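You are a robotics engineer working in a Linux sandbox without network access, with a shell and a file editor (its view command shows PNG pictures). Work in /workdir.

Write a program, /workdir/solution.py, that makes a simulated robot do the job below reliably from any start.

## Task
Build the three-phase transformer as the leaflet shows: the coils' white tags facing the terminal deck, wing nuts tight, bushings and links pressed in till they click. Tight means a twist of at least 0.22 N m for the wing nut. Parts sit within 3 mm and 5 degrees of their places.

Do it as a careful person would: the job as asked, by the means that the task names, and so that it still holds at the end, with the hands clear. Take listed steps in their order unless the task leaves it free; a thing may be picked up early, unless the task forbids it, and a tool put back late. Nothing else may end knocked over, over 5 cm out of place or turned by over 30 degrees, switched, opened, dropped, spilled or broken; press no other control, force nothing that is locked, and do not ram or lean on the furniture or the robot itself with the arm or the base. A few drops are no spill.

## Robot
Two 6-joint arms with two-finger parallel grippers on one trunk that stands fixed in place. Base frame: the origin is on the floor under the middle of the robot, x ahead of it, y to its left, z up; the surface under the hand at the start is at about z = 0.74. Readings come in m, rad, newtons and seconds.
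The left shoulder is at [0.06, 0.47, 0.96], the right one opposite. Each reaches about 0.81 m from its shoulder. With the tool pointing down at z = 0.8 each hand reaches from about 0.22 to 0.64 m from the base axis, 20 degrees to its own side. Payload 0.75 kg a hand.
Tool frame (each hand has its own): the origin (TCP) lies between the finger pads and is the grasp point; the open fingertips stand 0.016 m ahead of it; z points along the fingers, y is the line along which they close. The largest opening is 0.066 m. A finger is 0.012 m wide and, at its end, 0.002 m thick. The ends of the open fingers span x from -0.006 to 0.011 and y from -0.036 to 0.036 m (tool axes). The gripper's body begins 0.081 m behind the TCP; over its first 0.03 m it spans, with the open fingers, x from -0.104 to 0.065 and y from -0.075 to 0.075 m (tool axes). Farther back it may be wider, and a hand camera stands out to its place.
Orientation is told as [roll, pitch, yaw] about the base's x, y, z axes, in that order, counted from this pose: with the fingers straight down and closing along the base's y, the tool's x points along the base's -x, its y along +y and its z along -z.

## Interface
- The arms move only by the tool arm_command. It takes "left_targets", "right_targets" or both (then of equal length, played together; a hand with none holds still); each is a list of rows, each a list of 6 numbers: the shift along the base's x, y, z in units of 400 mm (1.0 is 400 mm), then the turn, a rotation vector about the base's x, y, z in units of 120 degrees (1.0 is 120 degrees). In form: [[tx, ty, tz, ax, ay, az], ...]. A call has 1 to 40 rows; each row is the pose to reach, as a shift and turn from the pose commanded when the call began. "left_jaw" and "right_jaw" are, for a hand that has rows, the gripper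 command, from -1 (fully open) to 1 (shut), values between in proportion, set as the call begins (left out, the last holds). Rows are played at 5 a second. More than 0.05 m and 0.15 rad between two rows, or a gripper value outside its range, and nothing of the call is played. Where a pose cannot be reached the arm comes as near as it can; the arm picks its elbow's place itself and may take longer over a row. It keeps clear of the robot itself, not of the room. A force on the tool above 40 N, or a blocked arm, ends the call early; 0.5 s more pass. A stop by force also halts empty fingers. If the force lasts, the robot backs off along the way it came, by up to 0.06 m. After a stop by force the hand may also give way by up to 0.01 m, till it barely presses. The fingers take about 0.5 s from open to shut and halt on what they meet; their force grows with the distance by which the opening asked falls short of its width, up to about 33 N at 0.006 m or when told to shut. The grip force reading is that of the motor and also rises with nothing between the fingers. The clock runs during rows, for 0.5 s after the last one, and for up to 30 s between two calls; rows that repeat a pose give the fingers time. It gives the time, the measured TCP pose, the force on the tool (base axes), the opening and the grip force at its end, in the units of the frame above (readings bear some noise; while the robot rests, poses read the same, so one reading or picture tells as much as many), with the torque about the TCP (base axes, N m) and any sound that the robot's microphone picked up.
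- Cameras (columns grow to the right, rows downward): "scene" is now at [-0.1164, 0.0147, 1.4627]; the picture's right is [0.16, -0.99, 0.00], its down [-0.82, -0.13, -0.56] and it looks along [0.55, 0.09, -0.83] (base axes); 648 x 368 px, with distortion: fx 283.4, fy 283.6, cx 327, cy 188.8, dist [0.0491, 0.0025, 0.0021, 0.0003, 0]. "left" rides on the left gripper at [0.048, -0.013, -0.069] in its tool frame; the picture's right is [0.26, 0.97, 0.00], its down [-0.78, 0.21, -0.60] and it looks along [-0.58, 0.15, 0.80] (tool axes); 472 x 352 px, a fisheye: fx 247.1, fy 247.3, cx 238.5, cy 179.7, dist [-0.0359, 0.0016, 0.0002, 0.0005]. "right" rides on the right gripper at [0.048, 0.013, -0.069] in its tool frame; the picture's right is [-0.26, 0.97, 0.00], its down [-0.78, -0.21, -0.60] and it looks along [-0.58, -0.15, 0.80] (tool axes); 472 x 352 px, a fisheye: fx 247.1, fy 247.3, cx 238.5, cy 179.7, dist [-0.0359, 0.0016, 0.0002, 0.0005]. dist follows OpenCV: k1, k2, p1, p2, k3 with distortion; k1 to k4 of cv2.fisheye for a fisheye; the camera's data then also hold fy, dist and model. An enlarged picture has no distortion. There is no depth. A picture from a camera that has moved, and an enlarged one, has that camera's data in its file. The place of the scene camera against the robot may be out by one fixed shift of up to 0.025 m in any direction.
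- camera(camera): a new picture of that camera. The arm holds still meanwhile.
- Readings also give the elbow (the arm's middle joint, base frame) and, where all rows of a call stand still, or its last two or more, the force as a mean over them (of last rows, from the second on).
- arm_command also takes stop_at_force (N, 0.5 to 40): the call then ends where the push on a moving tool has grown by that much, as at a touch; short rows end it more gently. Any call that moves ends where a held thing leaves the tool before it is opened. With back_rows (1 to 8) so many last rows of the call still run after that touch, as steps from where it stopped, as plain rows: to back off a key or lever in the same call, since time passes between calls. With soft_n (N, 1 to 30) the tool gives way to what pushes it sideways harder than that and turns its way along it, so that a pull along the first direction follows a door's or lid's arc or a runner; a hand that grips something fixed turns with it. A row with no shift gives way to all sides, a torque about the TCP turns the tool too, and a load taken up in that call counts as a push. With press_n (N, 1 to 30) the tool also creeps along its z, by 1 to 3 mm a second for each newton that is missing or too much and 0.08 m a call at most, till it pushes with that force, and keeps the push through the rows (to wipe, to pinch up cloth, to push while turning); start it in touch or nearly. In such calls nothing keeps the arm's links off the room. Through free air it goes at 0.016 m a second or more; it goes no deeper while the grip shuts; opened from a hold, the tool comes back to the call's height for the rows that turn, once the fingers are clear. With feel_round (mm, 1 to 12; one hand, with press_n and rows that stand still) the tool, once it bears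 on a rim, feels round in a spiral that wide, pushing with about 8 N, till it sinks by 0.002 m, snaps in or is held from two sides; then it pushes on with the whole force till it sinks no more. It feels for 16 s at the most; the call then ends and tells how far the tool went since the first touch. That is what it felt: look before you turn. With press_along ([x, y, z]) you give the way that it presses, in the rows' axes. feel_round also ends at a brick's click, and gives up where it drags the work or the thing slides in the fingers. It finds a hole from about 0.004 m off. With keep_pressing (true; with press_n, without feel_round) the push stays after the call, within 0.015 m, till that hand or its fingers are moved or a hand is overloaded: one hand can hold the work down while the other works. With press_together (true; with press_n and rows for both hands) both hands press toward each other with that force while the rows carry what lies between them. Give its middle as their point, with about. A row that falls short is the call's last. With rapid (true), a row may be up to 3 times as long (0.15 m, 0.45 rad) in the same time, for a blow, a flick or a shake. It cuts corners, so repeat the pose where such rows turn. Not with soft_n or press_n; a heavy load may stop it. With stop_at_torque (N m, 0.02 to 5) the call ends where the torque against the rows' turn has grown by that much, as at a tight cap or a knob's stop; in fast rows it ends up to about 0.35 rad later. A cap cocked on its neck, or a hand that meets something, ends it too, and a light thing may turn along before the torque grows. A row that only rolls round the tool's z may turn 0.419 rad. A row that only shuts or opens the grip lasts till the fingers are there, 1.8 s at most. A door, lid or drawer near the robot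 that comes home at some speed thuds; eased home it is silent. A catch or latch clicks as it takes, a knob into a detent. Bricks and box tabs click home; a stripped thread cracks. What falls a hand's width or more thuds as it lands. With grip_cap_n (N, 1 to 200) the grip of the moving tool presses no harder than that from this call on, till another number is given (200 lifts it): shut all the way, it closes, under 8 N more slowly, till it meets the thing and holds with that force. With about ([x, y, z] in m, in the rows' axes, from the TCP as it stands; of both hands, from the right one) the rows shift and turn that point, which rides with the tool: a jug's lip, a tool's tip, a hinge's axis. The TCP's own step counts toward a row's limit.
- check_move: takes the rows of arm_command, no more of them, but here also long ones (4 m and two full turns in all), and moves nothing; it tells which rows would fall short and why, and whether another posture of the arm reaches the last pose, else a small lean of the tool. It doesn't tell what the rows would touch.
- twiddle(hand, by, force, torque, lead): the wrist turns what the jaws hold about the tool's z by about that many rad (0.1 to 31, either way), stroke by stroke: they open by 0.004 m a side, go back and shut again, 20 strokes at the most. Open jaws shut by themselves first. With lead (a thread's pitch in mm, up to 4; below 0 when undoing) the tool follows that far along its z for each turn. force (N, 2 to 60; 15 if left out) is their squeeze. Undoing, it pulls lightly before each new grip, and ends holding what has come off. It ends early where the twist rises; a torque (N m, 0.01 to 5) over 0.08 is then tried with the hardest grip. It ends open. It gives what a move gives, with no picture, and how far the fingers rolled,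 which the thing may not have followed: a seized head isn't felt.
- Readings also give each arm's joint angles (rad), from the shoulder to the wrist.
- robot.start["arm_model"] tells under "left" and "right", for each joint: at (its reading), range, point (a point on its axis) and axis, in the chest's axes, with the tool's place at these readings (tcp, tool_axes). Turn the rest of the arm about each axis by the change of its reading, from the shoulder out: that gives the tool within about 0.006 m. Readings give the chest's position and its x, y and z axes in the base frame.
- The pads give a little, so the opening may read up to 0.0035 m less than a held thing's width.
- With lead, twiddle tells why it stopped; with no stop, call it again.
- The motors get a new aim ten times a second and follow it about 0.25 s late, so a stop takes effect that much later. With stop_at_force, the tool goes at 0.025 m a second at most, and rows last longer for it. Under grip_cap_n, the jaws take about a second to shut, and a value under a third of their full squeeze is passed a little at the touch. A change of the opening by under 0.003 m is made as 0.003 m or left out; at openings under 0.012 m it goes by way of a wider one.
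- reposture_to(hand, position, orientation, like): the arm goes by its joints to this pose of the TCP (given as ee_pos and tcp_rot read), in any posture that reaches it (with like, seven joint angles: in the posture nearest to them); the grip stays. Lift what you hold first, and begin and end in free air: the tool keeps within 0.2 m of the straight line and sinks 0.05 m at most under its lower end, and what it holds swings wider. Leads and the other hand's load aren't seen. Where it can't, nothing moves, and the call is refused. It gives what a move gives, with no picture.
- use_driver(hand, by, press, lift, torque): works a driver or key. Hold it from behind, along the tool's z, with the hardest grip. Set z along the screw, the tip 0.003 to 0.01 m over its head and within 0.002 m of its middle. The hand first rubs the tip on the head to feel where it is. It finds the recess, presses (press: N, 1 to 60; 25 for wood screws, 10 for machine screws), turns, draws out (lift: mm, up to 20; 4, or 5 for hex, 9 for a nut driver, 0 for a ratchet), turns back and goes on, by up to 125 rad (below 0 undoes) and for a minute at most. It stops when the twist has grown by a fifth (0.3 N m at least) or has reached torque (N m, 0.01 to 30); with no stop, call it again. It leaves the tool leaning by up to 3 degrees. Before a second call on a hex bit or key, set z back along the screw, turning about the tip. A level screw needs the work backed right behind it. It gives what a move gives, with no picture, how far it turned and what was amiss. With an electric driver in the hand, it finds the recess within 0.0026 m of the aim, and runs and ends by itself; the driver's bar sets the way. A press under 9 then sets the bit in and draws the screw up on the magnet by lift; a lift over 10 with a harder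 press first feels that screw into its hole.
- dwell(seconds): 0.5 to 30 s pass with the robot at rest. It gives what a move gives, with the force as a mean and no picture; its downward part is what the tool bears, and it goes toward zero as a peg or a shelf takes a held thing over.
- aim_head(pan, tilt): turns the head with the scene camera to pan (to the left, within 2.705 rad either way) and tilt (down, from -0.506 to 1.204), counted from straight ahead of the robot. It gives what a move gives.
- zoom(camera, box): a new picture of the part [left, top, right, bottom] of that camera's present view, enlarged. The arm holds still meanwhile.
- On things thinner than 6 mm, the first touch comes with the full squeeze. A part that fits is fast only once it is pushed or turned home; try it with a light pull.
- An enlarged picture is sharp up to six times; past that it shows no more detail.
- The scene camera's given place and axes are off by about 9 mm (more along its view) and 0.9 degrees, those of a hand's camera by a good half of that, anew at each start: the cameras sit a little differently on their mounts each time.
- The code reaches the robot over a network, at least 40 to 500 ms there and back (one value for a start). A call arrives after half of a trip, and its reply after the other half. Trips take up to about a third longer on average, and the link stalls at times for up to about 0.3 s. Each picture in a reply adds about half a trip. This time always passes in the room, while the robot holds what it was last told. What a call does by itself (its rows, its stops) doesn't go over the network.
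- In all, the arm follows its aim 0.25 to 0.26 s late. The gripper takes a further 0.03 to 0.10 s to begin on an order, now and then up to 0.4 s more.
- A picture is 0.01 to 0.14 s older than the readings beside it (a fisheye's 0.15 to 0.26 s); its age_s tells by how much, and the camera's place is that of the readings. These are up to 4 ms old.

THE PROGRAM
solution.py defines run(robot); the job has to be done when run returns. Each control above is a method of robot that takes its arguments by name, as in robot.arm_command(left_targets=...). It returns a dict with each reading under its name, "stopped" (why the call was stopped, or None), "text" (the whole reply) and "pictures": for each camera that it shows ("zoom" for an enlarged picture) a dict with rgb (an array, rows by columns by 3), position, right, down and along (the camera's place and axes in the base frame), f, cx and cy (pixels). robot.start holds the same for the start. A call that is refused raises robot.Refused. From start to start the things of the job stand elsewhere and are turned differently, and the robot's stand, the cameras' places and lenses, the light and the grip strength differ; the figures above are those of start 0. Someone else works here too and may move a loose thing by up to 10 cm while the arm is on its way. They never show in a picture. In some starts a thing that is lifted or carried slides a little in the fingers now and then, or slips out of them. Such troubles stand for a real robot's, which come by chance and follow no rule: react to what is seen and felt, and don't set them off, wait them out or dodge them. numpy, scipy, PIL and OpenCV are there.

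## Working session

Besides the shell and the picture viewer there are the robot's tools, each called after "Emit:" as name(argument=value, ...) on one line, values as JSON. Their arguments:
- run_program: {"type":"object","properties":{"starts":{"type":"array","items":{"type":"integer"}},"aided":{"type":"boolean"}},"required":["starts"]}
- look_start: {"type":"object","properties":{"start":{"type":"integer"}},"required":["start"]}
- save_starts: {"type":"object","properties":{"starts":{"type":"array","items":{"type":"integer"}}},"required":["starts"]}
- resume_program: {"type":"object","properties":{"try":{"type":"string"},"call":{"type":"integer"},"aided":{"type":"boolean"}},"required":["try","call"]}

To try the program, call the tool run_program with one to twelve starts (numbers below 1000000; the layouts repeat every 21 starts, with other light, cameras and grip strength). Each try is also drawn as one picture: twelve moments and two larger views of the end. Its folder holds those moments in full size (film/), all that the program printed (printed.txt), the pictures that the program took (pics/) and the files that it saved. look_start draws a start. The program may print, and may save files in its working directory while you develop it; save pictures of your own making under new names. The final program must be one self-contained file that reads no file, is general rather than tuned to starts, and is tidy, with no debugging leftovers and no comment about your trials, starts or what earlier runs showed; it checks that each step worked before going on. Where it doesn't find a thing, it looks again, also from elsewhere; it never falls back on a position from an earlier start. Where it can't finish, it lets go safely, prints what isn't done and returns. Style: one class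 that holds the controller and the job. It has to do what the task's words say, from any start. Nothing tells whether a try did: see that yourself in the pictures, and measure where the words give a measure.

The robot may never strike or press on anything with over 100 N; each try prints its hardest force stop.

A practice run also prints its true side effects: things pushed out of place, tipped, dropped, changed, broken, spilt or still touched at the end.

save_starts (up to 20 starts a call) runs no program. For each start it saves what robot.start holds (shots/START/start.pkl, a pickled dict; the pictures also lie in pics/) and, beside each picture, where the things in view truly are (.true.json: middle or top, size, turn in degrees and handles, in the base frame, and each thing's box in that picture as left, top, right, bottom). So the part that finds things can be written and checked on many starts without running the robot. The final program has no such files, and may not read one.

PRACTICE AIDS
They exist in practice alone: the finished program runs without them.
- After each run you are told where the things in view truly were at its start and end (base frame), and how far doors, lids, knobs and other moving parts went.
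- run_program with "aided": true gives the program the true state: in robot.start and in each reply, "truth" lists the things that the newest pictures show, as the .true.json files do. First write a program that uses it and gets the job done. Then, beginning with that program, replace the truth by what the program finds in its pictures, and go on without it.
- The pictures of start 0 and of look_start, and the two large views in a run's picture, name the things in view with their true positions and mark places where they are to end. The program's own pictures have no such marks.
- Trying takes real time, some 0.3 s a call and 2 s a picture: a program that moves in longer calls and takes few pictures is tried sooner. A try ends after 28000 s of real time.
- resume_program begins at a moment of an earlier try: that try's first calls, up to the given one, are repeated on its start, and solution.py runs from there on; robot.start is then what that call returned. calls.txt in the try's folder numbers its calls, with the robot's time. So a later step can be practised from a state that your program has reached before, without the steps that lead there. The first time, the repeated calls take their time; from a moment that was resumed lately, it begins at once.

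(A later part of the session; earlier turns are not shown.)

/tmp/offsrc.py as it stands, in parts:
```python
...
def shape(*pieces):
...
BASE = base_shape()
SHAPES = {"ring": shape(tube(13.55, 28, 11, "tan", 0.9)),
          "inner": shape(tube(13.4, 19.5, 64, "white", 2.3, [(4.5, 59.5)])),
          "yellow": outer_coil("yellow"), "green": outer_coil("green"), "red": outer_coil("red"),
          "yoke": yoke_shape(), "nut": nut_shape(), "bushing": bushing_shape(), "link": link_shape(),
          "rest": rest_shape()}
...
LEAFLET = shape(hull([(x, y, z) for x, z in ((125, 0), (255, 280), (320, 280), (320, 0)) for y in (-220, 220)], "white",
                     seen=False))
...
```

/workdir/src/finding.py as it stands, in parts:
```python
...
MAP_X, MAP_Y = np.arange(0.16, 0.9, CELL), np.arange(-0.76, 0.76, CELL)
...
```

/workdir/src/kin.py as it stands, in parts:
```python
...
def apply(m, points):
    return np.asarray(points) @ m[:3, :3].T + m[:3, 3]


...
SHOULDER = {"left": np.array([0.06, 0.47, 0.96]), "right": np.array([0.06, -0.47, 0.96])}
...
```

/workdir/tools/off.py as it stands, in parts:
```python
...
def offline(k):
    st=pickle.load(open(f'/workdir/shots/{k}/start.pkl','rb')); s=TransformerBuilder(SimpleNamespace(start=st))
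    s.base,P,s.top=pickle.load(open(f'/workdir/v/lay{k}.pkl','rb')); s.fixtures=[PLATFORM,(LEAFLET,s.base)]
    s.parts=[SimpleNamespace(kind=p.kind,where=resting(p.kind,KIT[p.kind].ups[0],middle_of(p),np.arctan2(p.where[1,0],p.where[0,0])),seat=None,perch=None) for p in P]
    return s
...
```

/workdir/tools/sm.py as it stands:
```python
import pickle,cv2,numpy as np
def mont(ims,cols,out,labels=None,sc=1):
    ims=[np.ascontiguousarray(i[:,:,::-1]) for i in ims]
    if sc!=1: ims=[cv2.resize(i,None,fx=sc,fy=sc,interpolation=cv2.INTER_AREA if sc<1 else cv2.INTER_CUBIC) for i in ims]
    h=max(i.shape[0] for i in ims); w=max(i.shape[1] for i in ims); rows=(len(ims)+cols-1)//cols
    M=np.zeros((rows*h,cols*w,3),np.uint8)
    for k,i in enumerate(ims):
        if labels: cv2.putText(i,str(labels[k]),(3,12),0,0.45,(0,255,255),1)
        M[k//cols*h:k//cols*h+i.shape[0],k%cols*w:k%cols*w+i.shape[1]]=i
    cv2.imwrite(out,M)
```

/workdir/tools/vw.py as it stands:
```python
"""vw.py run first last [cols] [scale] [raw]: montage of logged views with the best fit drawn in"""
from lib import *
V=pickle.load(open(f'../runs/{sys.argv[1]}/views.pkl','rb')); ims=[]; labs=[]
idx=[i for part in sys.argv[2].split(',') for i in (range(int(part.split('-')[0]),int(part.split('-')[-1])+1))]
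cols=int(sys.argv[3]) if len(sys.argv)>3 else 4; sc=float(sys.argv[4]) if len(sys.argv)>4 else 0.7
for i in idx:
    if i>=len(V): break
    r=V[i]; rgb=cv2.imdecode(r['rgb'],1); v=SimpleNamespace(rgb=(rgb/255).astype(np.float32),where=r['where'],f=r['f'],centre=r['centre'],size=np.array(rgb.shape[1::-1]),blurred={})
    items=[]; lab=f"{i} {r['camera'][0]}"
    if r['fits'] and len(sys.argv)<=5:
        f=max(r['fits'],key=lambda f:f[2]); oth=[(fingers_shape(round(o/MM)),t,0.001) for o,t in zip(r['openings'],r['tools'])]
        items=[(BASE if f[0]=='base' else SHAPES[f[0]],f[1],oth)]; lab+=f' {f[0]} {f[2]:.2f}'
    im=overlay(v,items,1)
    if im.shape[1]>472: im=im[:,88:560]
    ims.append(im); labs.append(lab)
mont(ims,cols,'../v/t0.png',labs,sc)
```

Emit:
run_program(starts=[0,2,4,8], aided=true)

```text
start 0: the program ran to its end; ended at 1908 s after 891 calls; force stops 0; side effects: none; picture: runs/023_start0/film.png
truly, at the start (base frame, m): end ring middle [0.421, 0.236, 0.745], turned 22.0 degrees; inner coil middle [0.503, 0.188, 0.772], turned 63.0 degrees; yellow outer coil middle [0.601, 0.123, 0.768], turned -165.0 degrees; end ring middle [0.351, 0.111, 0.745], turned 70.0 degrees; inner coil middle [0.625, 0.268, 0.772], turned 170.0 degrees; green outer coil middle [0.544, 0.402, 0.768], turned -27.0 degrees; end ring middle [0.505, 0.278, 0.745], turned -84.0 degrees; inner coil middle [0.452, 0.415, 0.772], turned -179.0 degrees; red outer coil middle [0.641, -0.012, 0.768], turned 44.0 degrees; top yoke middle [0.526, -0.48, 0.75], turned 83.0 degrees; plug-in bushing middle [0.629, -0.204, 0.753], turned -85.0 degrees; plug-in bushing middle [0.537, -0.317, 0.753], turned 82.0 degrees; plug-in bushing middle [0.37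, -0.125, 0.753], turned 18.0 degrees; wing nut middle [0.623, -0.274, 0.748], turned -82.0 degrees; star link middle [0.598, -0.411, 0.747], turned -17.0 degrees; wing nut middle [0.362, -0.442, 0.748], turned -126.0 degrees
truly, at the end (base frame, m): end ring middle [0.57, -0.013, 0.779], turned -129.0 degrees; inner coil middle [0.57, -0.08, 0.817], turned -28.0 degrees; yellow outer coil middle [0.57, -0.012, 0.813], turned -89.0 degrees; end ring middle [0.57, -0.08, 0.779], turned 54.0 degrees; inner coil middle [0.57, -0.149, 0.817], turned -146.0 degrees; green outer coil middle [0.57, -0.08, 0.813], turned -92.0 degrees; end ring middle [0.569, -0.148, 0.779], turned -38.0 degrees; inner coil middle [0.57, -0.012, 0.817], turned 20.0 degrees; red outer coil middle [0.641, -0.012, 0.768], turned 44.0 degrees; top yoke middle [0.57, -0.081, 0.862], turned 90.0 degrees; plug-in bushing middle [0.506, -0.148, 0.789], turned 128.0 degrees; plug-in bushing middle [0.506, -0.08, 0.789], turned 167.0 degrees; plug-in bushing middle [0.506, -0.012, 0.789], turned 168.0 degrees; wing nut middle [0.57, -0.012, 0.884], turned 54.0 degrees; star link middle [0.472, -0.046, 0.78], turned 90.0 degrees; wing nut middle [0.57, -0.148, 0.884], turned 175.0 degrees
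inner: the part slipped out of the fingers
red: no part is within reach
red: no part is within reach
red: no part is within reach
red: no part is within reach
Not done: red

start 2: the program ran to its end; ended at 1210 s after 715 calls; force stops 3, the hardest at 76 N; side effects: none; picture: runs/023_start2/film.png
truly, at the start (base frame, m): end ring middle [0.254, 0.412, 0.745], turned 14.0 degrees; inner coil middle [0.513, 0.624, 0.772], turned 136.0 degrees; yellow outer coil middle [0.762, 0.409, 0.768], turned -120.0 degrees; end ring middle [0.31, 0.283, 0.745], turned 43.0 degrees; inner coil middle [0.405, 0.143, 0.772], turned 143.0 degrees; green outer coil middle [0.59, 0.442, 0.768], turned 127.0 degrees; end ring middle [0.362, 0.513, 0.745], turned -23.0 degrees; inner coil middle [0.554, 0.556, 0.772], turned -4.0 degrees; red outer coil middle [0.493, 0.304, 0.768], turned 40.0 degrees; top yoke middle [0.633, -0.092, 0.75], turned -98.0 degrees; plug-in bushing middle [0.318, 0.204, 0.753], turned -167.0 degrees; plug-in bushing middle [0.583, -0.348, 0.753], turned -163.0 degrees; plug-in bushing middle [0.286, -0.21, 0.753], turned -140.0 degrees; wing nut middle [0.441, -0.036, 0.748], turned 96.0 degrees; star link middle [0.375, -0.221, 0.747], turned -137.0 degrees; wing nut middle [0.533, -0.133, 0.748], turned -43.0 degrees
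truly, at the end (base frame, m): end ring middle [0.57, 0.052, 0.779], turned 43.0 degrees; inner coil middle [0.57, 0.051, 0.817], turned 175.0 degrees; yellow outer coil middle [0.57, 0.187, 0.813], turned -89.0 degrees; end ring middle [0.57, 0.12, 0.779], turned 134.0 degrees; inner coil middle [0.57, 0.119, 0.817], turned 39.0 degrees; green outer coil middle [0.571, 0.12, 0.813], turned -89.0 degrees; end ring middle [0.569, 0.188, 0.779], turned 7.0 degrees; inner coil middle [0.57, 0.188, 0.817], turned -43.0 degrees; red outer coil middle [0.569, 0.051, 0.813], turned -86.0 degrees; top yoke middle [0.695, 0.149, 0.75], turned 47.0 degrees; plug-in bushing middle [0.506, 0.12, 0.789], turned -152.0 degrees; plug-in bushing middle [0.506, 0.052, 0.789], turned 7.0 degrees; plug-in bushing middle [0.506, 0.188, 0.789], turned 39.0 degrees; wing nut middle [0.441, -0.036, 0.748], turned 96.0 degrees; star link middle [0.472, 0.154, 0.78], turned 90.0 degrees; wing nut middle [0.533, -0.133, 0.748], turned -43.0 degrees
yoke: no way to the free place
yoke: no way to the free place
yoke: the grip is not sound
yoke: the grip is not sound
bushing: the part does not sit right in the fingers
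bushing: the part does not sit right
Not done: yoke, nut, nut

start 4: the program ran to its end; ended at 1320 s after 651 calls; force stops 0; side effects: none; picture: runs/023_start4/film.png
truly, at the start (base frame, m): end ring middle [0.44, 0.094, 0.745], turned -150.0 degrees; inner coil middle [0.453, -0.081, 0.772], turned 79.0 degrees; yellow outer coil middle [0.673, 0.218, 0.768], turned -146.0 degrees; end ring middle [0.315, 0.119, 0.745], turned 127.0 degrees; inner coil middle [0.452, 0.333, 0.772], turned -89.0 degrees; green outer coil middle [0.588, 0.452, 0.768], turned -163.0 degrees; end ring middle [0.571, 0.243, 0.745], turned -138.0 degrees; inner coil middle [0.528, 0.146, 0.772], turned -151.0 degrees; red outer coil middle [0.447, -0.003, 0.768], turned 103.0 degrees; top yoke middle [0.694, -0.216, 0.75], turned 100.0 degrees; plug-in bushing middle [0.527, -0.257, 0.753], turned 136.0 degrees; plug-in bushing middle [0.547, -0.499, 0.753], turned 86.0 degrees; plug-in bushing middle [0.475, -0.181, 0.753], turned -65.0 degrees; wing nut middle [0.615, -0.324, 0.748], turned -141.0 degrees; star link middle [0.458, -0.438, 0.747], turned 19.0 degrees; wing nut middle [0.403, -0.307, 0.748], turned 117.0 degrees
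truly, at the end (base frame, m): end ring middle [0.62, -0.098, 0.779], turned -45.0 degrees; inner coil middle [0.621, -0.03, 0.817], turned -21.0 degrees; yellow outer coil middle [0.621, 0.038, 0.813], turned -87.0 degrees; end ring middle [0.62, -0.03, 0.779], turned 22.0 degrees; inner coil middle [0.62, 0.037, 0.817], turned 11.0 degrees; green outer coil middle [0.621, -0.029, 0.813], turned -93.0 degrees; end ring middle [0.62, 0.038, 0.779], turned -81.0 degrees; inner coil middle [0.62, -0.098, 0.817], turned 44.0 degrees; red outer coil middle [0.62, -0.097, 0.813], turned -90.0 degrees; top yoke middle [0.753, -0.206, 0.75], turned 88.0 degrees; plug-in bushing middle [0.556, 0.038, 0.789], turned -166.0 degrees; plug-in bushing middle [0.556, -0.03, 0.789], turned -107.0 degrees; plug-in bushing middle [0.556, -0.098, 0.789], turned -150.0 degrees; wing nut middle [0.615, -0.324, 0.748], turned -141.0 degrees; star link middle [0.522, 0.004, 0.78], turned 90.0 degrees; wing nut middle [0.403, -0.307, 0.748], turned 117.0 degrees
yoke: the grip is not sound
yoke: no part is within reach
yoke: the grip is not sound
yoke: the part slipped out of the fingers
Not done: yoke, nut, nut

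start 8: the program ran to its end; ended at 996 s after 570 calls; force stops 0; side effects: none; picture: runs/023_start8/film.png
truly, at the start (base frame, m): end ring middle [0.531, 0.27, 0.745], turned -25.0 degrees; inner coil middle [0.602, 0.36, 0.772], turned -166.0 degrees; yellow outer coil middle [0.393, 0.134, 0.768], turned 34.0 degrees; end ring middle [0.634, 0.166, 0.745], turned -54.0 degrees; inner coil middle [0.342, 0.288, 0.772], turned 168.0 degrees; green outer coil middle [0.739, 0.407, 0.768], turned -174.0 degrees; end ring middle [0.283, 0.378, 0.745], turned 90.0 degrees; inner coil middle [0.384, 0.217, 0.772], turned 30.0 degrees; red outer coil middle [0.637, 0.274, 0.768], turned -115.0 degrees; top yoke middle [0.731, -0.291, 0.75], turned 123.0 degrees; plug-in bushing middle [0.598, -0.333, 0.753], turned 25.0 degrees; plug-in bushing middle [0.382, -0.004, 0.753], turned -149.0 degrees; plug-in bushing middle [0.613, -0.403, 0.753], turned -141.0 degrees; wing nut middle [0.512, -0.159, 0.748], turned -91.0 degrees; star link middle [0.629, -0.055, 0.747], turned 73.0 degrees; wing nut middle [0.456, -0.231, 0.748], turned 122.0 degrees
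truly, at the end (base frame, m): end ring middle [0.57, 0.02, 0.779], turned -100.0 degrees; inner coil middle [0.57, -0.049, 0.817], turned -103.0 degrees; yellow outer coil middle [0.571, 0.089, 0.813], turned 90.0 degrees; end ring middle [0.571, -0.049, 0.779], turned 124.0 degrees; inner coil middle [0.57, 0.021, 0.817], turned 15.0 degrees; green outer coil middle [0.57, 0.02, 0.813], turned -90.0 degrees; end ring middle [0.57, 0.088, 0.779], turned 135.0 degrees; inner coil middle [0.571, 0.088, 0.817], turned 147.0 degrees; red outer coil middle [0.57, -0.049, 0.813], turned -90.0 degrees; top yoke middle [0.757, -0.283, 0.75], turned 130.0 degrees; plug-in bushing middle [0.506, 0.02, 0.789], turned -165.0 degrees; plug-in bushing middle [0.506, 0.088, 0.789], turned -151.0 degrees; plug-in bushing middle [0.506, -0.048, 0.789], turned -179.0 degrees; wing nut middle [0.512, -0.159, 0.748], turned -91.0 degrees; wing nut middle [0.456, -0.231, 0.748], turned 122.0 degrees; star link middle [0.472, 0.054, 0.78], turned 90.0 degrees
yellow: the part slipped out of the fingers
yoke: the part is not where it was seen
yoke: no way to the free place
yoke: no part is within reach
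yoke: no part is within reach
link: no part is within reach
link: no part is within reach
link: no part is within reach
link: no part is within reach
Not done: yoke, nut, nut, link
```

```bash
cd /workdir && python tools/rep.py 23 | cut -c1-330; grep -E "MOVE (yoke|red)" runs/023_start*/say.txt | cut -c10-220
```

```text
023_start0 Ryel rin ok rin ok v rin ok inn [187:the held thing left the tool; ] 
  <187 v60 TROUBLE inner: the part slipped out of the fingers> inn ok inn ok v inn ok v gre ok yel ok 
  <346 v113 TROUBLE red: no part is within reach> 
  <354 v121 TROUBLE red: no part is within reach> 
  <362 v129 TROUBLE red: no part is within reach> 
  <370 v137 TROUBLE red: no part is within reach> 
  <378 v145 GAVE UP red dev: enough tries> yok ok nut [439:the held thing left the tool; ] [498:the held thing left the tool; ] ok nut ok bus ok bus ok v bus ok lin ok lin ok 
  <891 v243 TROUBLE Not done: red> | 1908s real 1982
023_start2 rin ok rin ok rin ok inn ok inn ok inn ok v gre ok Ryel yel ok red ok Ryok 
  <352 v108 TROUBLE yoke: no way to the free place> 
  <352 v108 TROUBLE lower> Ryok [377:the arm was blocked (hand on something outside);] 
  <377 v120 TROUBLE yoke: no way to the free place> [378:the force on the tool passed its limit at 76 N (] [380:the force on the tool passed its limit at 49 N (] [381:the force on the tool passed its limit at 57 N (] v 
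  <398 v130 TROUBLE yoke: the grip is not sound> v 
  <416 v140 TROUBLE yoke: the grip is not sound> 
  <428 v148 GAVE UP yoke dev: enough tries> bus ok v bus ok v bus 
  <539 v174 TROUBLE bushing: the part does not sit right in the fingers> bus 
  <594 v190 INSPECT bushing False 0.56 [-0.1  0.2  1.6] [-0.3  1.  -0. ] [('TRUE', [506, 52, 790], 5.0, 0)]> 
  <594 v190 TROUBLE bushing: the part does not sit right> 
  <603 v199 INSPECT bushing False 0.56 [-0.3  0.2  1.9] [-0.3  1.  -0. ] [('TRUE', [506, 52, 790], 5.0, 0)]> bus ok v lin ok v lin ok 
  <715 v225 TROUBLE Not done: yoke, nut, nut> | 1210s real 1318
023_start4 rin ok rin ok v rin ok inn ok inn ok v inn ok gre ok yel ok v red ok Ryok 
  <335 v104 TROUBLE yoke: the grip is not sound> 
  <346 v112 TROUBLE yoke: no part is within reach> Ryok 
  <361 v122 TROUBLE yoke: the grip is not sound> Ryok [381:the held thing left the tool; ] 
  <381 v132 TROUBLE yoke: the part slipped out of the fingers> 
  <392 v140 GAVE UP yoke dev: enough tries> bus ok bus ok bus ok lin ok v lin ok 
  <651 v189 TROUBLE Not done: yoke, nut, nut> | 1319s real 1402
023_start8 
  <58 v25 SURVEY missing ['link']> 
  <61 v26 SEARCH 1 missing []> rin ok rin ok v rin ok inn ok inn ok inn ok v gre ok yel [272:the held thing left the tool; ] 
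  <272 v86 TROUBLE yellow: the part slipped out of the fingers> yel ok red ok Ryok 
  <342 v111 TROUBLE yoke: the part is not where it was seen> Ryok 
  <363 v123 TROUBLE yoke: no way to the free place> 
  <363 v123 TROUBLE lower> 
  <377 v131 TROUBLE yoke: no part is within reach> 
  <385 v139 TROUBLE yoke: no part is within reach> 
  <393 v147 GAVE UP yoke dev: enough tries> bus ok bus ok bus ok v lin ok 
  <538 v180 TROUBLE link: no part is within reach> 
  <546 v188 TROUBLE link: no part is within reach> 
  <554 v196 TROUBLE link: no part is within reach> 
  <562 v204 TROUBLE link: no part is within reach> 
  <570 v212 GAVE UP link dev: enough tries> 
  <570 v212 TROUBLE Not done: yoke, nut, nut, link> | 972s real 1044
start0/say.txt:[378 v145 733s] MOVE yoke right seat d0 L0 3.9 [ 520. -490.  751.] h83t45 h90t45 [566. -85. 852.] w24 a0 M11.2/12.2
start2/say.txt:[316 v97 548s] MOVE red left seat d0 L0 3.3 [503. 305. 769.] h55t33 h-75t35 [576.  52. 785.] w58 a0 M9.4/12.2
start2/say.txt:[342 v104 594s] MOVE yoke right rough 3.9 [639. -91. 751.] h65t41 h-40t41 [320.  -0. 740.] w25 a0 M15.2/12.2
start2/say.txt:[365 v116 632s] MOVE yoke right rough 5.0 [663. -88. 751.] h35t41F h35t41F [400. 140. 740.] w25 a0 M15.4/12.2
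start2/say.txt:[391 v128 684s] MOVE yoke right relay 9.2 [ 556. -487.  753.] h-9t47 h90t45 [340.   0. 740.] w24 a0 M10.4/12.2
start2/say.txt:[409 v138 716s] MOVE yoke right relay 10.2 [ 556. -487.  753.] h-9t46 h90t45 [340.   0. 740.] w24 a0 M10.4/12.2
start4/say.txt:[289 v90 667s] MOVE red right relay 5.5 [451.  -4. 769.] h28t34F h-75t35F [ 340. -199.  740.] w58 a0 M11.1/12.2
start4/say.txt:[305 v95 701s] MOVE red right seat d0 L0 2.9 [ 341. -199.  768.] h150t45F h60t45F [620. -99. 785.] w58 a0 M8.9/12.2
start4/say.txt:[327 v102 747s] MOVE yoke right rough 4.2 [ 694. -218.  751.] h24t26F h24t26F [360. 120. 740.] w26 a0 M15.2/12.2
start4/say.txt:[354 v120 777s] MOVE yoke right rough 5.9 [ 708. -213.  751.] h54t47 h24t47 [360. 140. 740.] w33 a0 M15.2/12.2
start4/say.txt:[372 v130 819s] MOVE yoke right rough 7.2 [ 730. -214.  751.] h42t46F h27t46F [360. 160. 740.] w29 a0 M15.4/12.2
start8/say.txt:[316 v103 612s] MOVE red left seat d15 L0 5.0 [638. 275. 769.] h-71t45 h-45t45 [567. -48. 800.] w58 a0 M11.5/12.2
start8/say.txt:[339 v110 653s] MOVE yoke right rough 4.4 [ 728. -291.  751.] h-6t35 h129t35 [300. 100. 740.] w26 a0 M15.2/12.2
start8/say.txt:[353 v119 673s] MOVE yoke right rough 4.7 [ 728. -291.  751.] h-13t44 h122t44 [320. 100. 740.] w27 a0 M15.1/12.2
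```

View /workdir/runs/023_start0/film.png

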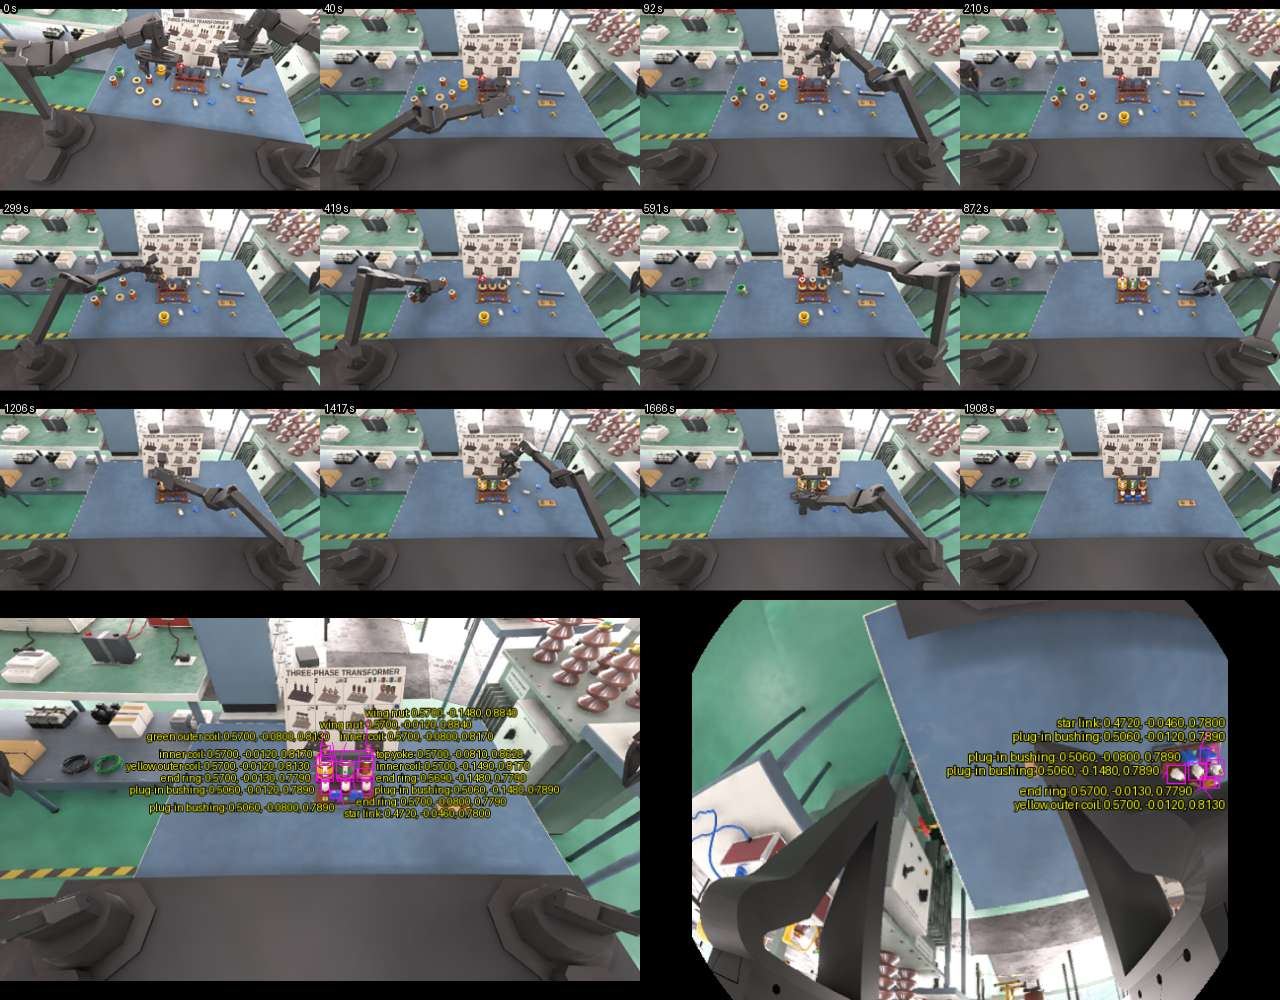

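```bash
cd /workdir && awk -F'[[ ]' '$2>=342 && $2<=392' runs/023_start2/say.txt | cut -c1-190; echo; awk -F'[[ ]' '$2>=327 && $2<=382' runs/023_start4/say.txt | cut -c1-170;  echo; awk -F'[[ ]' '$2>=339 && $2<=366' runs/023_start8/say.txt | cut -c1-170
```

```text
[342 v104 594s] INSPECT red True 0.82 [ 0.2  0.2 -0.8] [-0.1  0.7  2.2] [('TRUE', [569, 52, 813], -88.0, 0)]
[342 v104 594s] MOVE yoke right rough 3.9 [639. -91. 751.] h65t41 h-40t41 [320.  -0. 740.] w25 a0 M15.2/12.2
[345 v105 604s]    part yoke 0.51/225 [ 5.6  3.9 -3.4] [ 1.5 -5.5  0.6]
[346 v105 606s]      glide True err [ 1.3 -0.9 -0.6] [-3. -4. -8.] F [-6. -2.  2.] w 40.9
[347 v106 606s]    part yoke 0.45/192 [-5.7 -2.6  5. ] [-0.7  4.4 -0.5]
[348 v106 608s]      glide True err [ 0.3 -1.   0. ] [-1. -1.  6.] F [-5. -3.  2.] w 40.9
[349 v106 609s]      shut w 25.4 g 32.1 T [-0.07  0.19  0.17]
[350 v106 610s]      glide True err [ 9.7  7.4 -3.2] [ 7.  2. -3.] F [-7. -3. -4.] w 23.8
[352 v108 610s]    load True 0.5 8 [ 2.6  0.1 -1.2] [ 8.2  1.4 -6.3]
[352 v108 610s]   travel failed
[352 v108 610s] TROUBLE yoke: no way to the free place
[352 v108 610s]   put away, strength 12.2
[352 v108 610s]   put away, strength 12.2
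[352 v108 610s] TROUBLE lower
[352 v108 610s]      glide False err [ 0. -0. 33.] [0. 0. 0.] F [-7. -3. -4.] w 23.8
[354 v108 622s]      glide True err [-2.8  0.8  1.5] [-3.  3.  9.] F [ 8.  4. -3.] w 41.6
[356 v108 626s]      glide True err [-0.3  0.2  1.9] [ 2.  5. -3.] F [ 7.  3. -2.] w 57.8
[365 v116 632s] SURVEY missing []
[365 v116 632s] MOVE yoke right rough 5.0 [663. -88. 751.] h35t41F h35t41F [400. 140. 740.] w25 a0 M15.4/12.2
[368 v117 646s]    part yoke 0.44/242 [ 2.6 -1.7 -0.1] [-0.5 -8.  -0.4]
[369 v117 648s]      glide True err [ 0.9 -0.3 -0.6] [-3. -2. -1.] F [-6. -3.  1.] w 39.6
[370 v118 648s]    part yoke 0.66/190 [-2.1 -1.3 -1.4] [ 0.2 -5.8  0.5]
[371 v118 649s]      glide True err [ 0.4 -0.8  1.4] [-7. -2.  6.] F [-6. -3.  2.] w 39.6
[372 v118 651s]      shut w 26.7 g 33.3 T [0.03 0.02 0.15]
[373 v118 652s]      glide True err [15.7  8.1  2.7] [ 11. -19.  -1.] F [-9. -5. -5.] w 23.8
[375 v120 652s]    load False 0.23 8 [-0. -0.  0.] [0. 0. 0.]
[377 v120 666s]    robot: arm_command ['stopped in row 12 (right hand): the arm was blocked (hand on something outside); the commanded pose is now the measured one'] stopped in row 12 (right
[377 v120 666s]   travel failed
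[377 v120 666s] TROUBLE yoke: no way to the free place
[377 v120 666s]   put away, strength 12.2
[378 v120 668s]    robot: arm_command ['stopped in row 7 (right hand): the force on the tool passed its limit at 76 N (the readings are from after the stop); the commanded pose is now the me
[380 v120 672s]    robot: arm_command ['stopped in row 4 (right hand): the force on the tool passed its limit at 49 N (the readings are from after the stop); the commanded pose is now the me
[380 v120 672s]      glide False err [ 17.4  15.  -34.1] [11. 23. -4.] F [ 3.  2. -4.] w 11.6
[381 v120 674s]    robot: arm_command ['stopped in row 4 (right hand): the force on the tool passed its limit at 57 N (the readings are from after the stop); the commanded pose is now the me
[381 v120 674s]      glide False err [ 17.1  10.3 -16.4] [15.  0. -5.] F [-5. -7.  1.] w 17.2
[391 v128 684s] SURVEY missing []
[391 v128 684s] MOVE yoke right relay 9.2 [ 556. -487.  753.] h-9t47 h90t45 [340.   0. 740.] w24 a0 M10.4/12.2

[327 v102 747s] INSPECT red True 0.81 [0.3 0.6 0.4] [ 0.2  0.3 -0.2] [('TRUE', [620, -97, 813], -90.0, 0)]
[327 v102 747s] MOVE yoke right rough 4.2 [ 694. -218.  751.] h24t26F h24t26F [360. 120. 740.] w26 a0 M15.2/12.2
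[330 v103 759s]    part yoke 0.68/244 [-1.5 -1.2  1.3] [-0.3 -0.2 -0.3]
[331 v103 761s]      glide True err [-1.6 -2.1 -0.1] [-1.  3.  2.] F [-8. -3.  1.] w 42.0
[332 v104 761s]    part yoke 0.66/229 [ 0.1 -0.8  0.1] [ 0.5 -0.   0.2]
[333 v104 764s]      glide True err [ 3.4 -0.9  1.7] [ -0. -12.  -0.] F [-8. -4.  1.] w 42.0
[334 v104 765s]      glide True err [ 0.2 -1.9  1. ] [  0.   3. -12.] F [11.  5. -2.] w 42.0
[335 v104 766s]      shut w 0.0 g 25.6 T [-0.08  0.06  0.01]
[335 v104 766s] TROUBLE yoke: the grip is not sound
[337 v104 770s]      glide True err [ 1.4  1.7 -0.3] [-0.  0. -1.] F [ 8.  4. -2.] w 8.1
[346 v112 777s] SURVEY missing []
[346 v112 777s] TROUBLE yoke: no part is within reach
[354 v120 777s] SURVEY missing []
[354 v120 777s] MOVE yoke right rough 5.9 [ 708. -213.  751.] h54t47 h24t47 [360. 140. 740.] w33 a0 M15.2/12.2
[357 v121 803s]    part yoke 0.67/220 [-0.9 -1.   2.1] [0.  0.1 0.3]
[358 v121 805s]      glide True err [ 3.5 -2.2 -1.7] [ 2. -4. -4.] F [-8. -2.  2.] w 49.1
[359 v122 805s]    part yoke 0.65/189 [-0.1  0.  -0.1] [-0.1 -0.2 -0.2]
[360 v122 808s]      glide True err [ 1.1 -1.2  0.8] [ -4.   1. -11.] F [-8. -1.  2.] w 49.1
[361 v122 809s]      shut w 0.0 g 25.6 T [-0.04  0.05  0.07]
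[361 v122 809s] TROUBLE yoke: the grip is not sound
[363 v122 813s]      glide True err [0.7 2.6 0.9] [-4. -7.  6.] F [ 7.  2. -3.] w 8.1
[372 v130 819s] SURVEY missing []
[372 v130 819s] MOVE yoke right rough 7.2 [ 730. -214.  751.] h42t46F h27t46F [360. 160. 740.] w29 a0 M15.4/12.2
[375 v131 837s]    part yoke 0.55/202 [4.6 2.7 1.3] [ 1.8 -0.6  0.4]
[376 v131 840s]      glide True err [-0.9 -4.6  0.5] [-5. -5. -5.] F [-6. -1.  1.] w 41.0
[377 v132 840s]    part yoke 0.59/183 [-3.1  0.9 -1.9] [ 1.2 -5.6 -0.2]
[378 v132 842s]      glide True err [ 0.8 -3.5  0.9] [-3.  1. -4.] F [-10.  -2.   2.] w 41.1
[379 v132 844s]      glide True err [ 1.8 -0.5  0.8] [ -2. -11.   7.] F [-1.  1.  2.] w 41.1
[380 v132 845s]      shut w 27.6 g 32.6 T [0.   0.13 0.26]
[381 v132 847s]    robot: arm_command ['stopped in row 3 (right hand): the held thing left the tool; the commanded pose is now the measured one'] stopped in row 3 (right 
[381 v132 847s] TROUBLE yoke: the part slipped out of the fingers

[339 v110 653s] INSPECT red True 0.79 [ 0.3 -0.8  0.4] [ 0.3  0.4 -0. ] [('TRUE', [570, -49, 813], -90.0, 0)]
[339 v110 653s] MOVE yoke right rough 4.4 [ 728. -291.  751.] h-6t35 h129t35 [300. 100. 740.] w26 a0 M15.2/12.2
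[342 v111 663s]    part yoke 0.36/231 [ 8.8  3.3 -8.2] [  6.1 -10.1  -0. ]
[342 v111 663s] TROUBLE yoke: the part is not where it was seen
[344 v111 666s]      glide True err [ 0.6 -2.3  0.1] [-2. -5. -1.] F [ 7.  3. -1.] w 58.0
[353 v119 673s] SURVEY missing []
[353 v119 673s] MOVE yoke right rough 4.7 [ 728. -291.  751.] h-13t44 h122t44 [320. 100. 740.] w27 a0 M15.1/12.2
[356 v120 689s]    part yoke 0.63/259 [-0.1  0.4  1.5] [-0.   0.2 -0.1]
[357 v120 690s]      glide True err [0.6 0.6 1.1] [-1.  0.  2.] F [-6. -2.  2.] w 43.0
[358 v121 690s]    part yoke 0.40/259 [ 14.3   4.1 -14.9] [ 4.3 -7.   0.1]
[359 v121 692s]      glide True err [-0.5 -0.1  1.5] [-2.  1.  4.] F [-8. -2.  4.] w 43.0
[360 v121 693s]      shut w 27.0 g 32.0 T [-0.02  0.08 -0.02]
[361 v121 695s]      glide True err [15.4  5.4 -0.3] [  6. -11.  10.] F [-8. -4. -5.] w 24.3
[363 v123 695s]    load False 0.25 8 [-0.  0. -0.] [0. 0. 0.]
[363 v123 695s]   travel failed
[363 v123 695s] TROUBLE yoke: no way to the free place
[363 v123 695s]   put away, strength 12.2
[363 v123 695s]   travel failed
[363 v123 695s]   put away, strength 12.2
[363 v123 695s]   travel failed
[363 v123 695s] TROUBLE lower
[364 v123 708s]      glide True err [ 3.9 -1.  10.5] [  1. -19.  -5.] F [-8. -2.  2.] w 24.3
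[366 v123 711s]      glide True err [-1.7 -2.9 -0.9] [ -3.   9. -17.] F [ 7.  4. -2.] w 42.3
```

```bash
cd /workdir/tools && python vw.py 023_start2 105-108,117-120 4 0.8 && cp ../v/t0.png ../v/t1.png && python vw.py 023_start4 103,104,121,122,131,132 4 0.8 && cp ../v/t0.png ../v/t2.png && python vw.py 023_start8 111,120-123 4 0.8
```

```text
(no output)
```

```bash
cd /workdir && python -c "
import cv2,numpy as np
a=[cv2.imread(f'v/t{i}.png') for i in (1,2,0)]; w=max(i.shape[1] for i in a)
cv2.imwrite('v/t3.png',np.vstack([np.pad(i,((0,0),(0,w-i.shape[1]),(0,0))) for i in a[:2]]))"
```

```text
(no output)
```

View /workdir/v/t3.png

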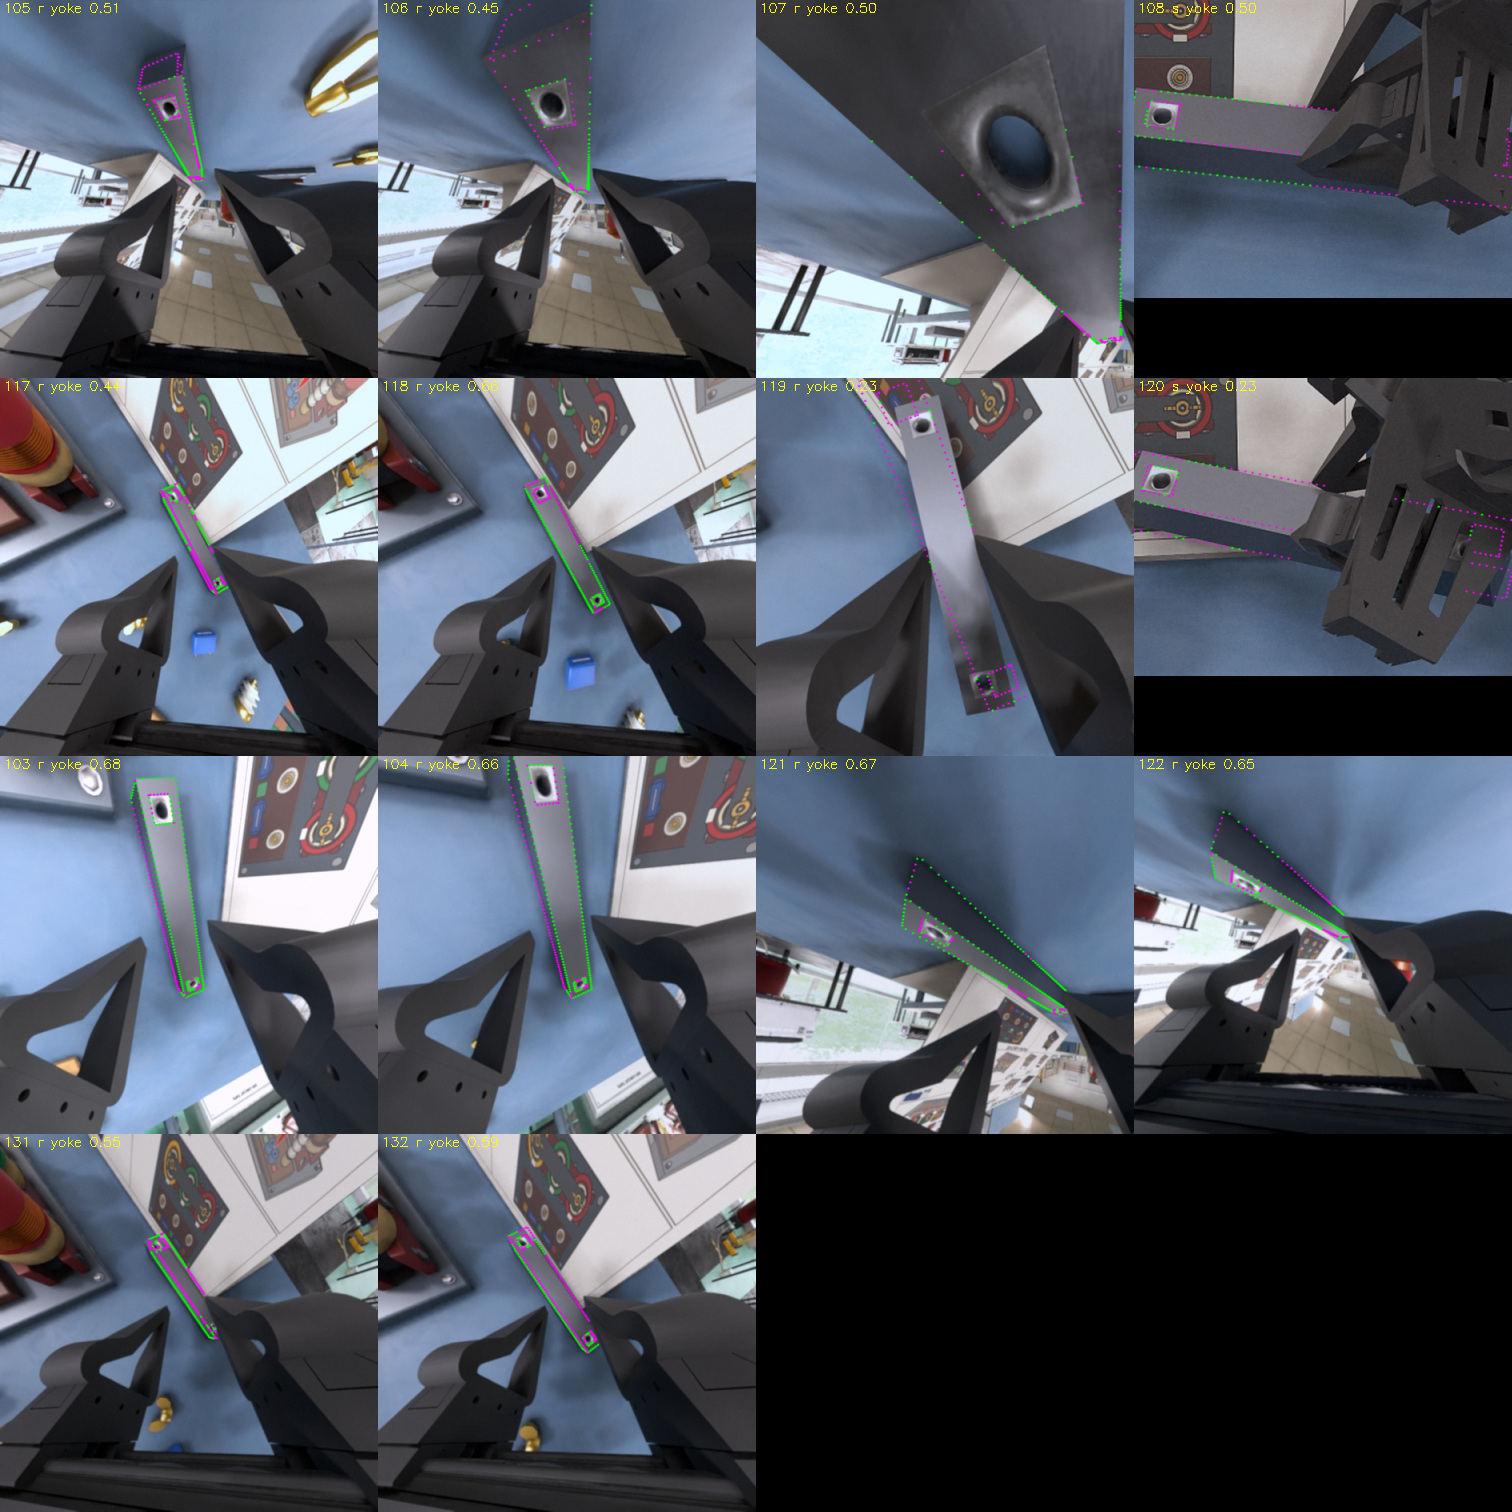

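```bash
cd /workdir/tools && cat > mp2.py <<'E'
from off import *
COL=dict(yoke=(60,60,60),rest=(0,140,200),link=(255,80,0),nut=(0,200,220),bushing=(180,180,180),ring=(120,190,230),inner=(30,90,180),green=(0,160,0),yellow=(0,220,255),red=(0,0,220))
def px(p): p=np.atleast_2d(p); return np.c_[(0.25-p[:,1])*600,(0.85-p[:,0])*600].round().astype(np.int32)
def draw(s,extra=()):
    im=np.full((390,560,3),255,np.uint8)
    c=np.argwhere(s.top>0); cv2.fillConvexPoly(im,cv2.convexHull(px(np.c_[MAP_X[c[:,0]],MAP_Y[c[:,1]]])),(245,235,225))
    for body,w,c in [(LEAFLET,s.base,(200,200,200)),(BASE,s.base,(120,120,160))]+[(SHAPES[p.kind],p.where,COL[p.kind]) for p in s.parts]: cv2.fillConvexPoly(im,cv2.convexHull(px(apply(w,body.corners))),c)
    for r in (0.53,0.62): cv2.circle(im,tuple(map(int,px(SHOULDER['right'])[0])),int(r*600),(0,0,0),1)
    for kind,w in extra: cv2.polylines(im,[cv2.convexHull(px(apply(w,SHAPES[kind].corners)))],True,(200,0,200),1)
    return im
if __name__=='__main__':
    ks=[2,3,4,6,7,8,9,1,0]; mont([draw(offline(k))[...,::-1].copy() for k in ks],3,'../v/t0.png',[str(k) for k in ks],0.9)
E
python mp2.py
```

```text
(no output)
```

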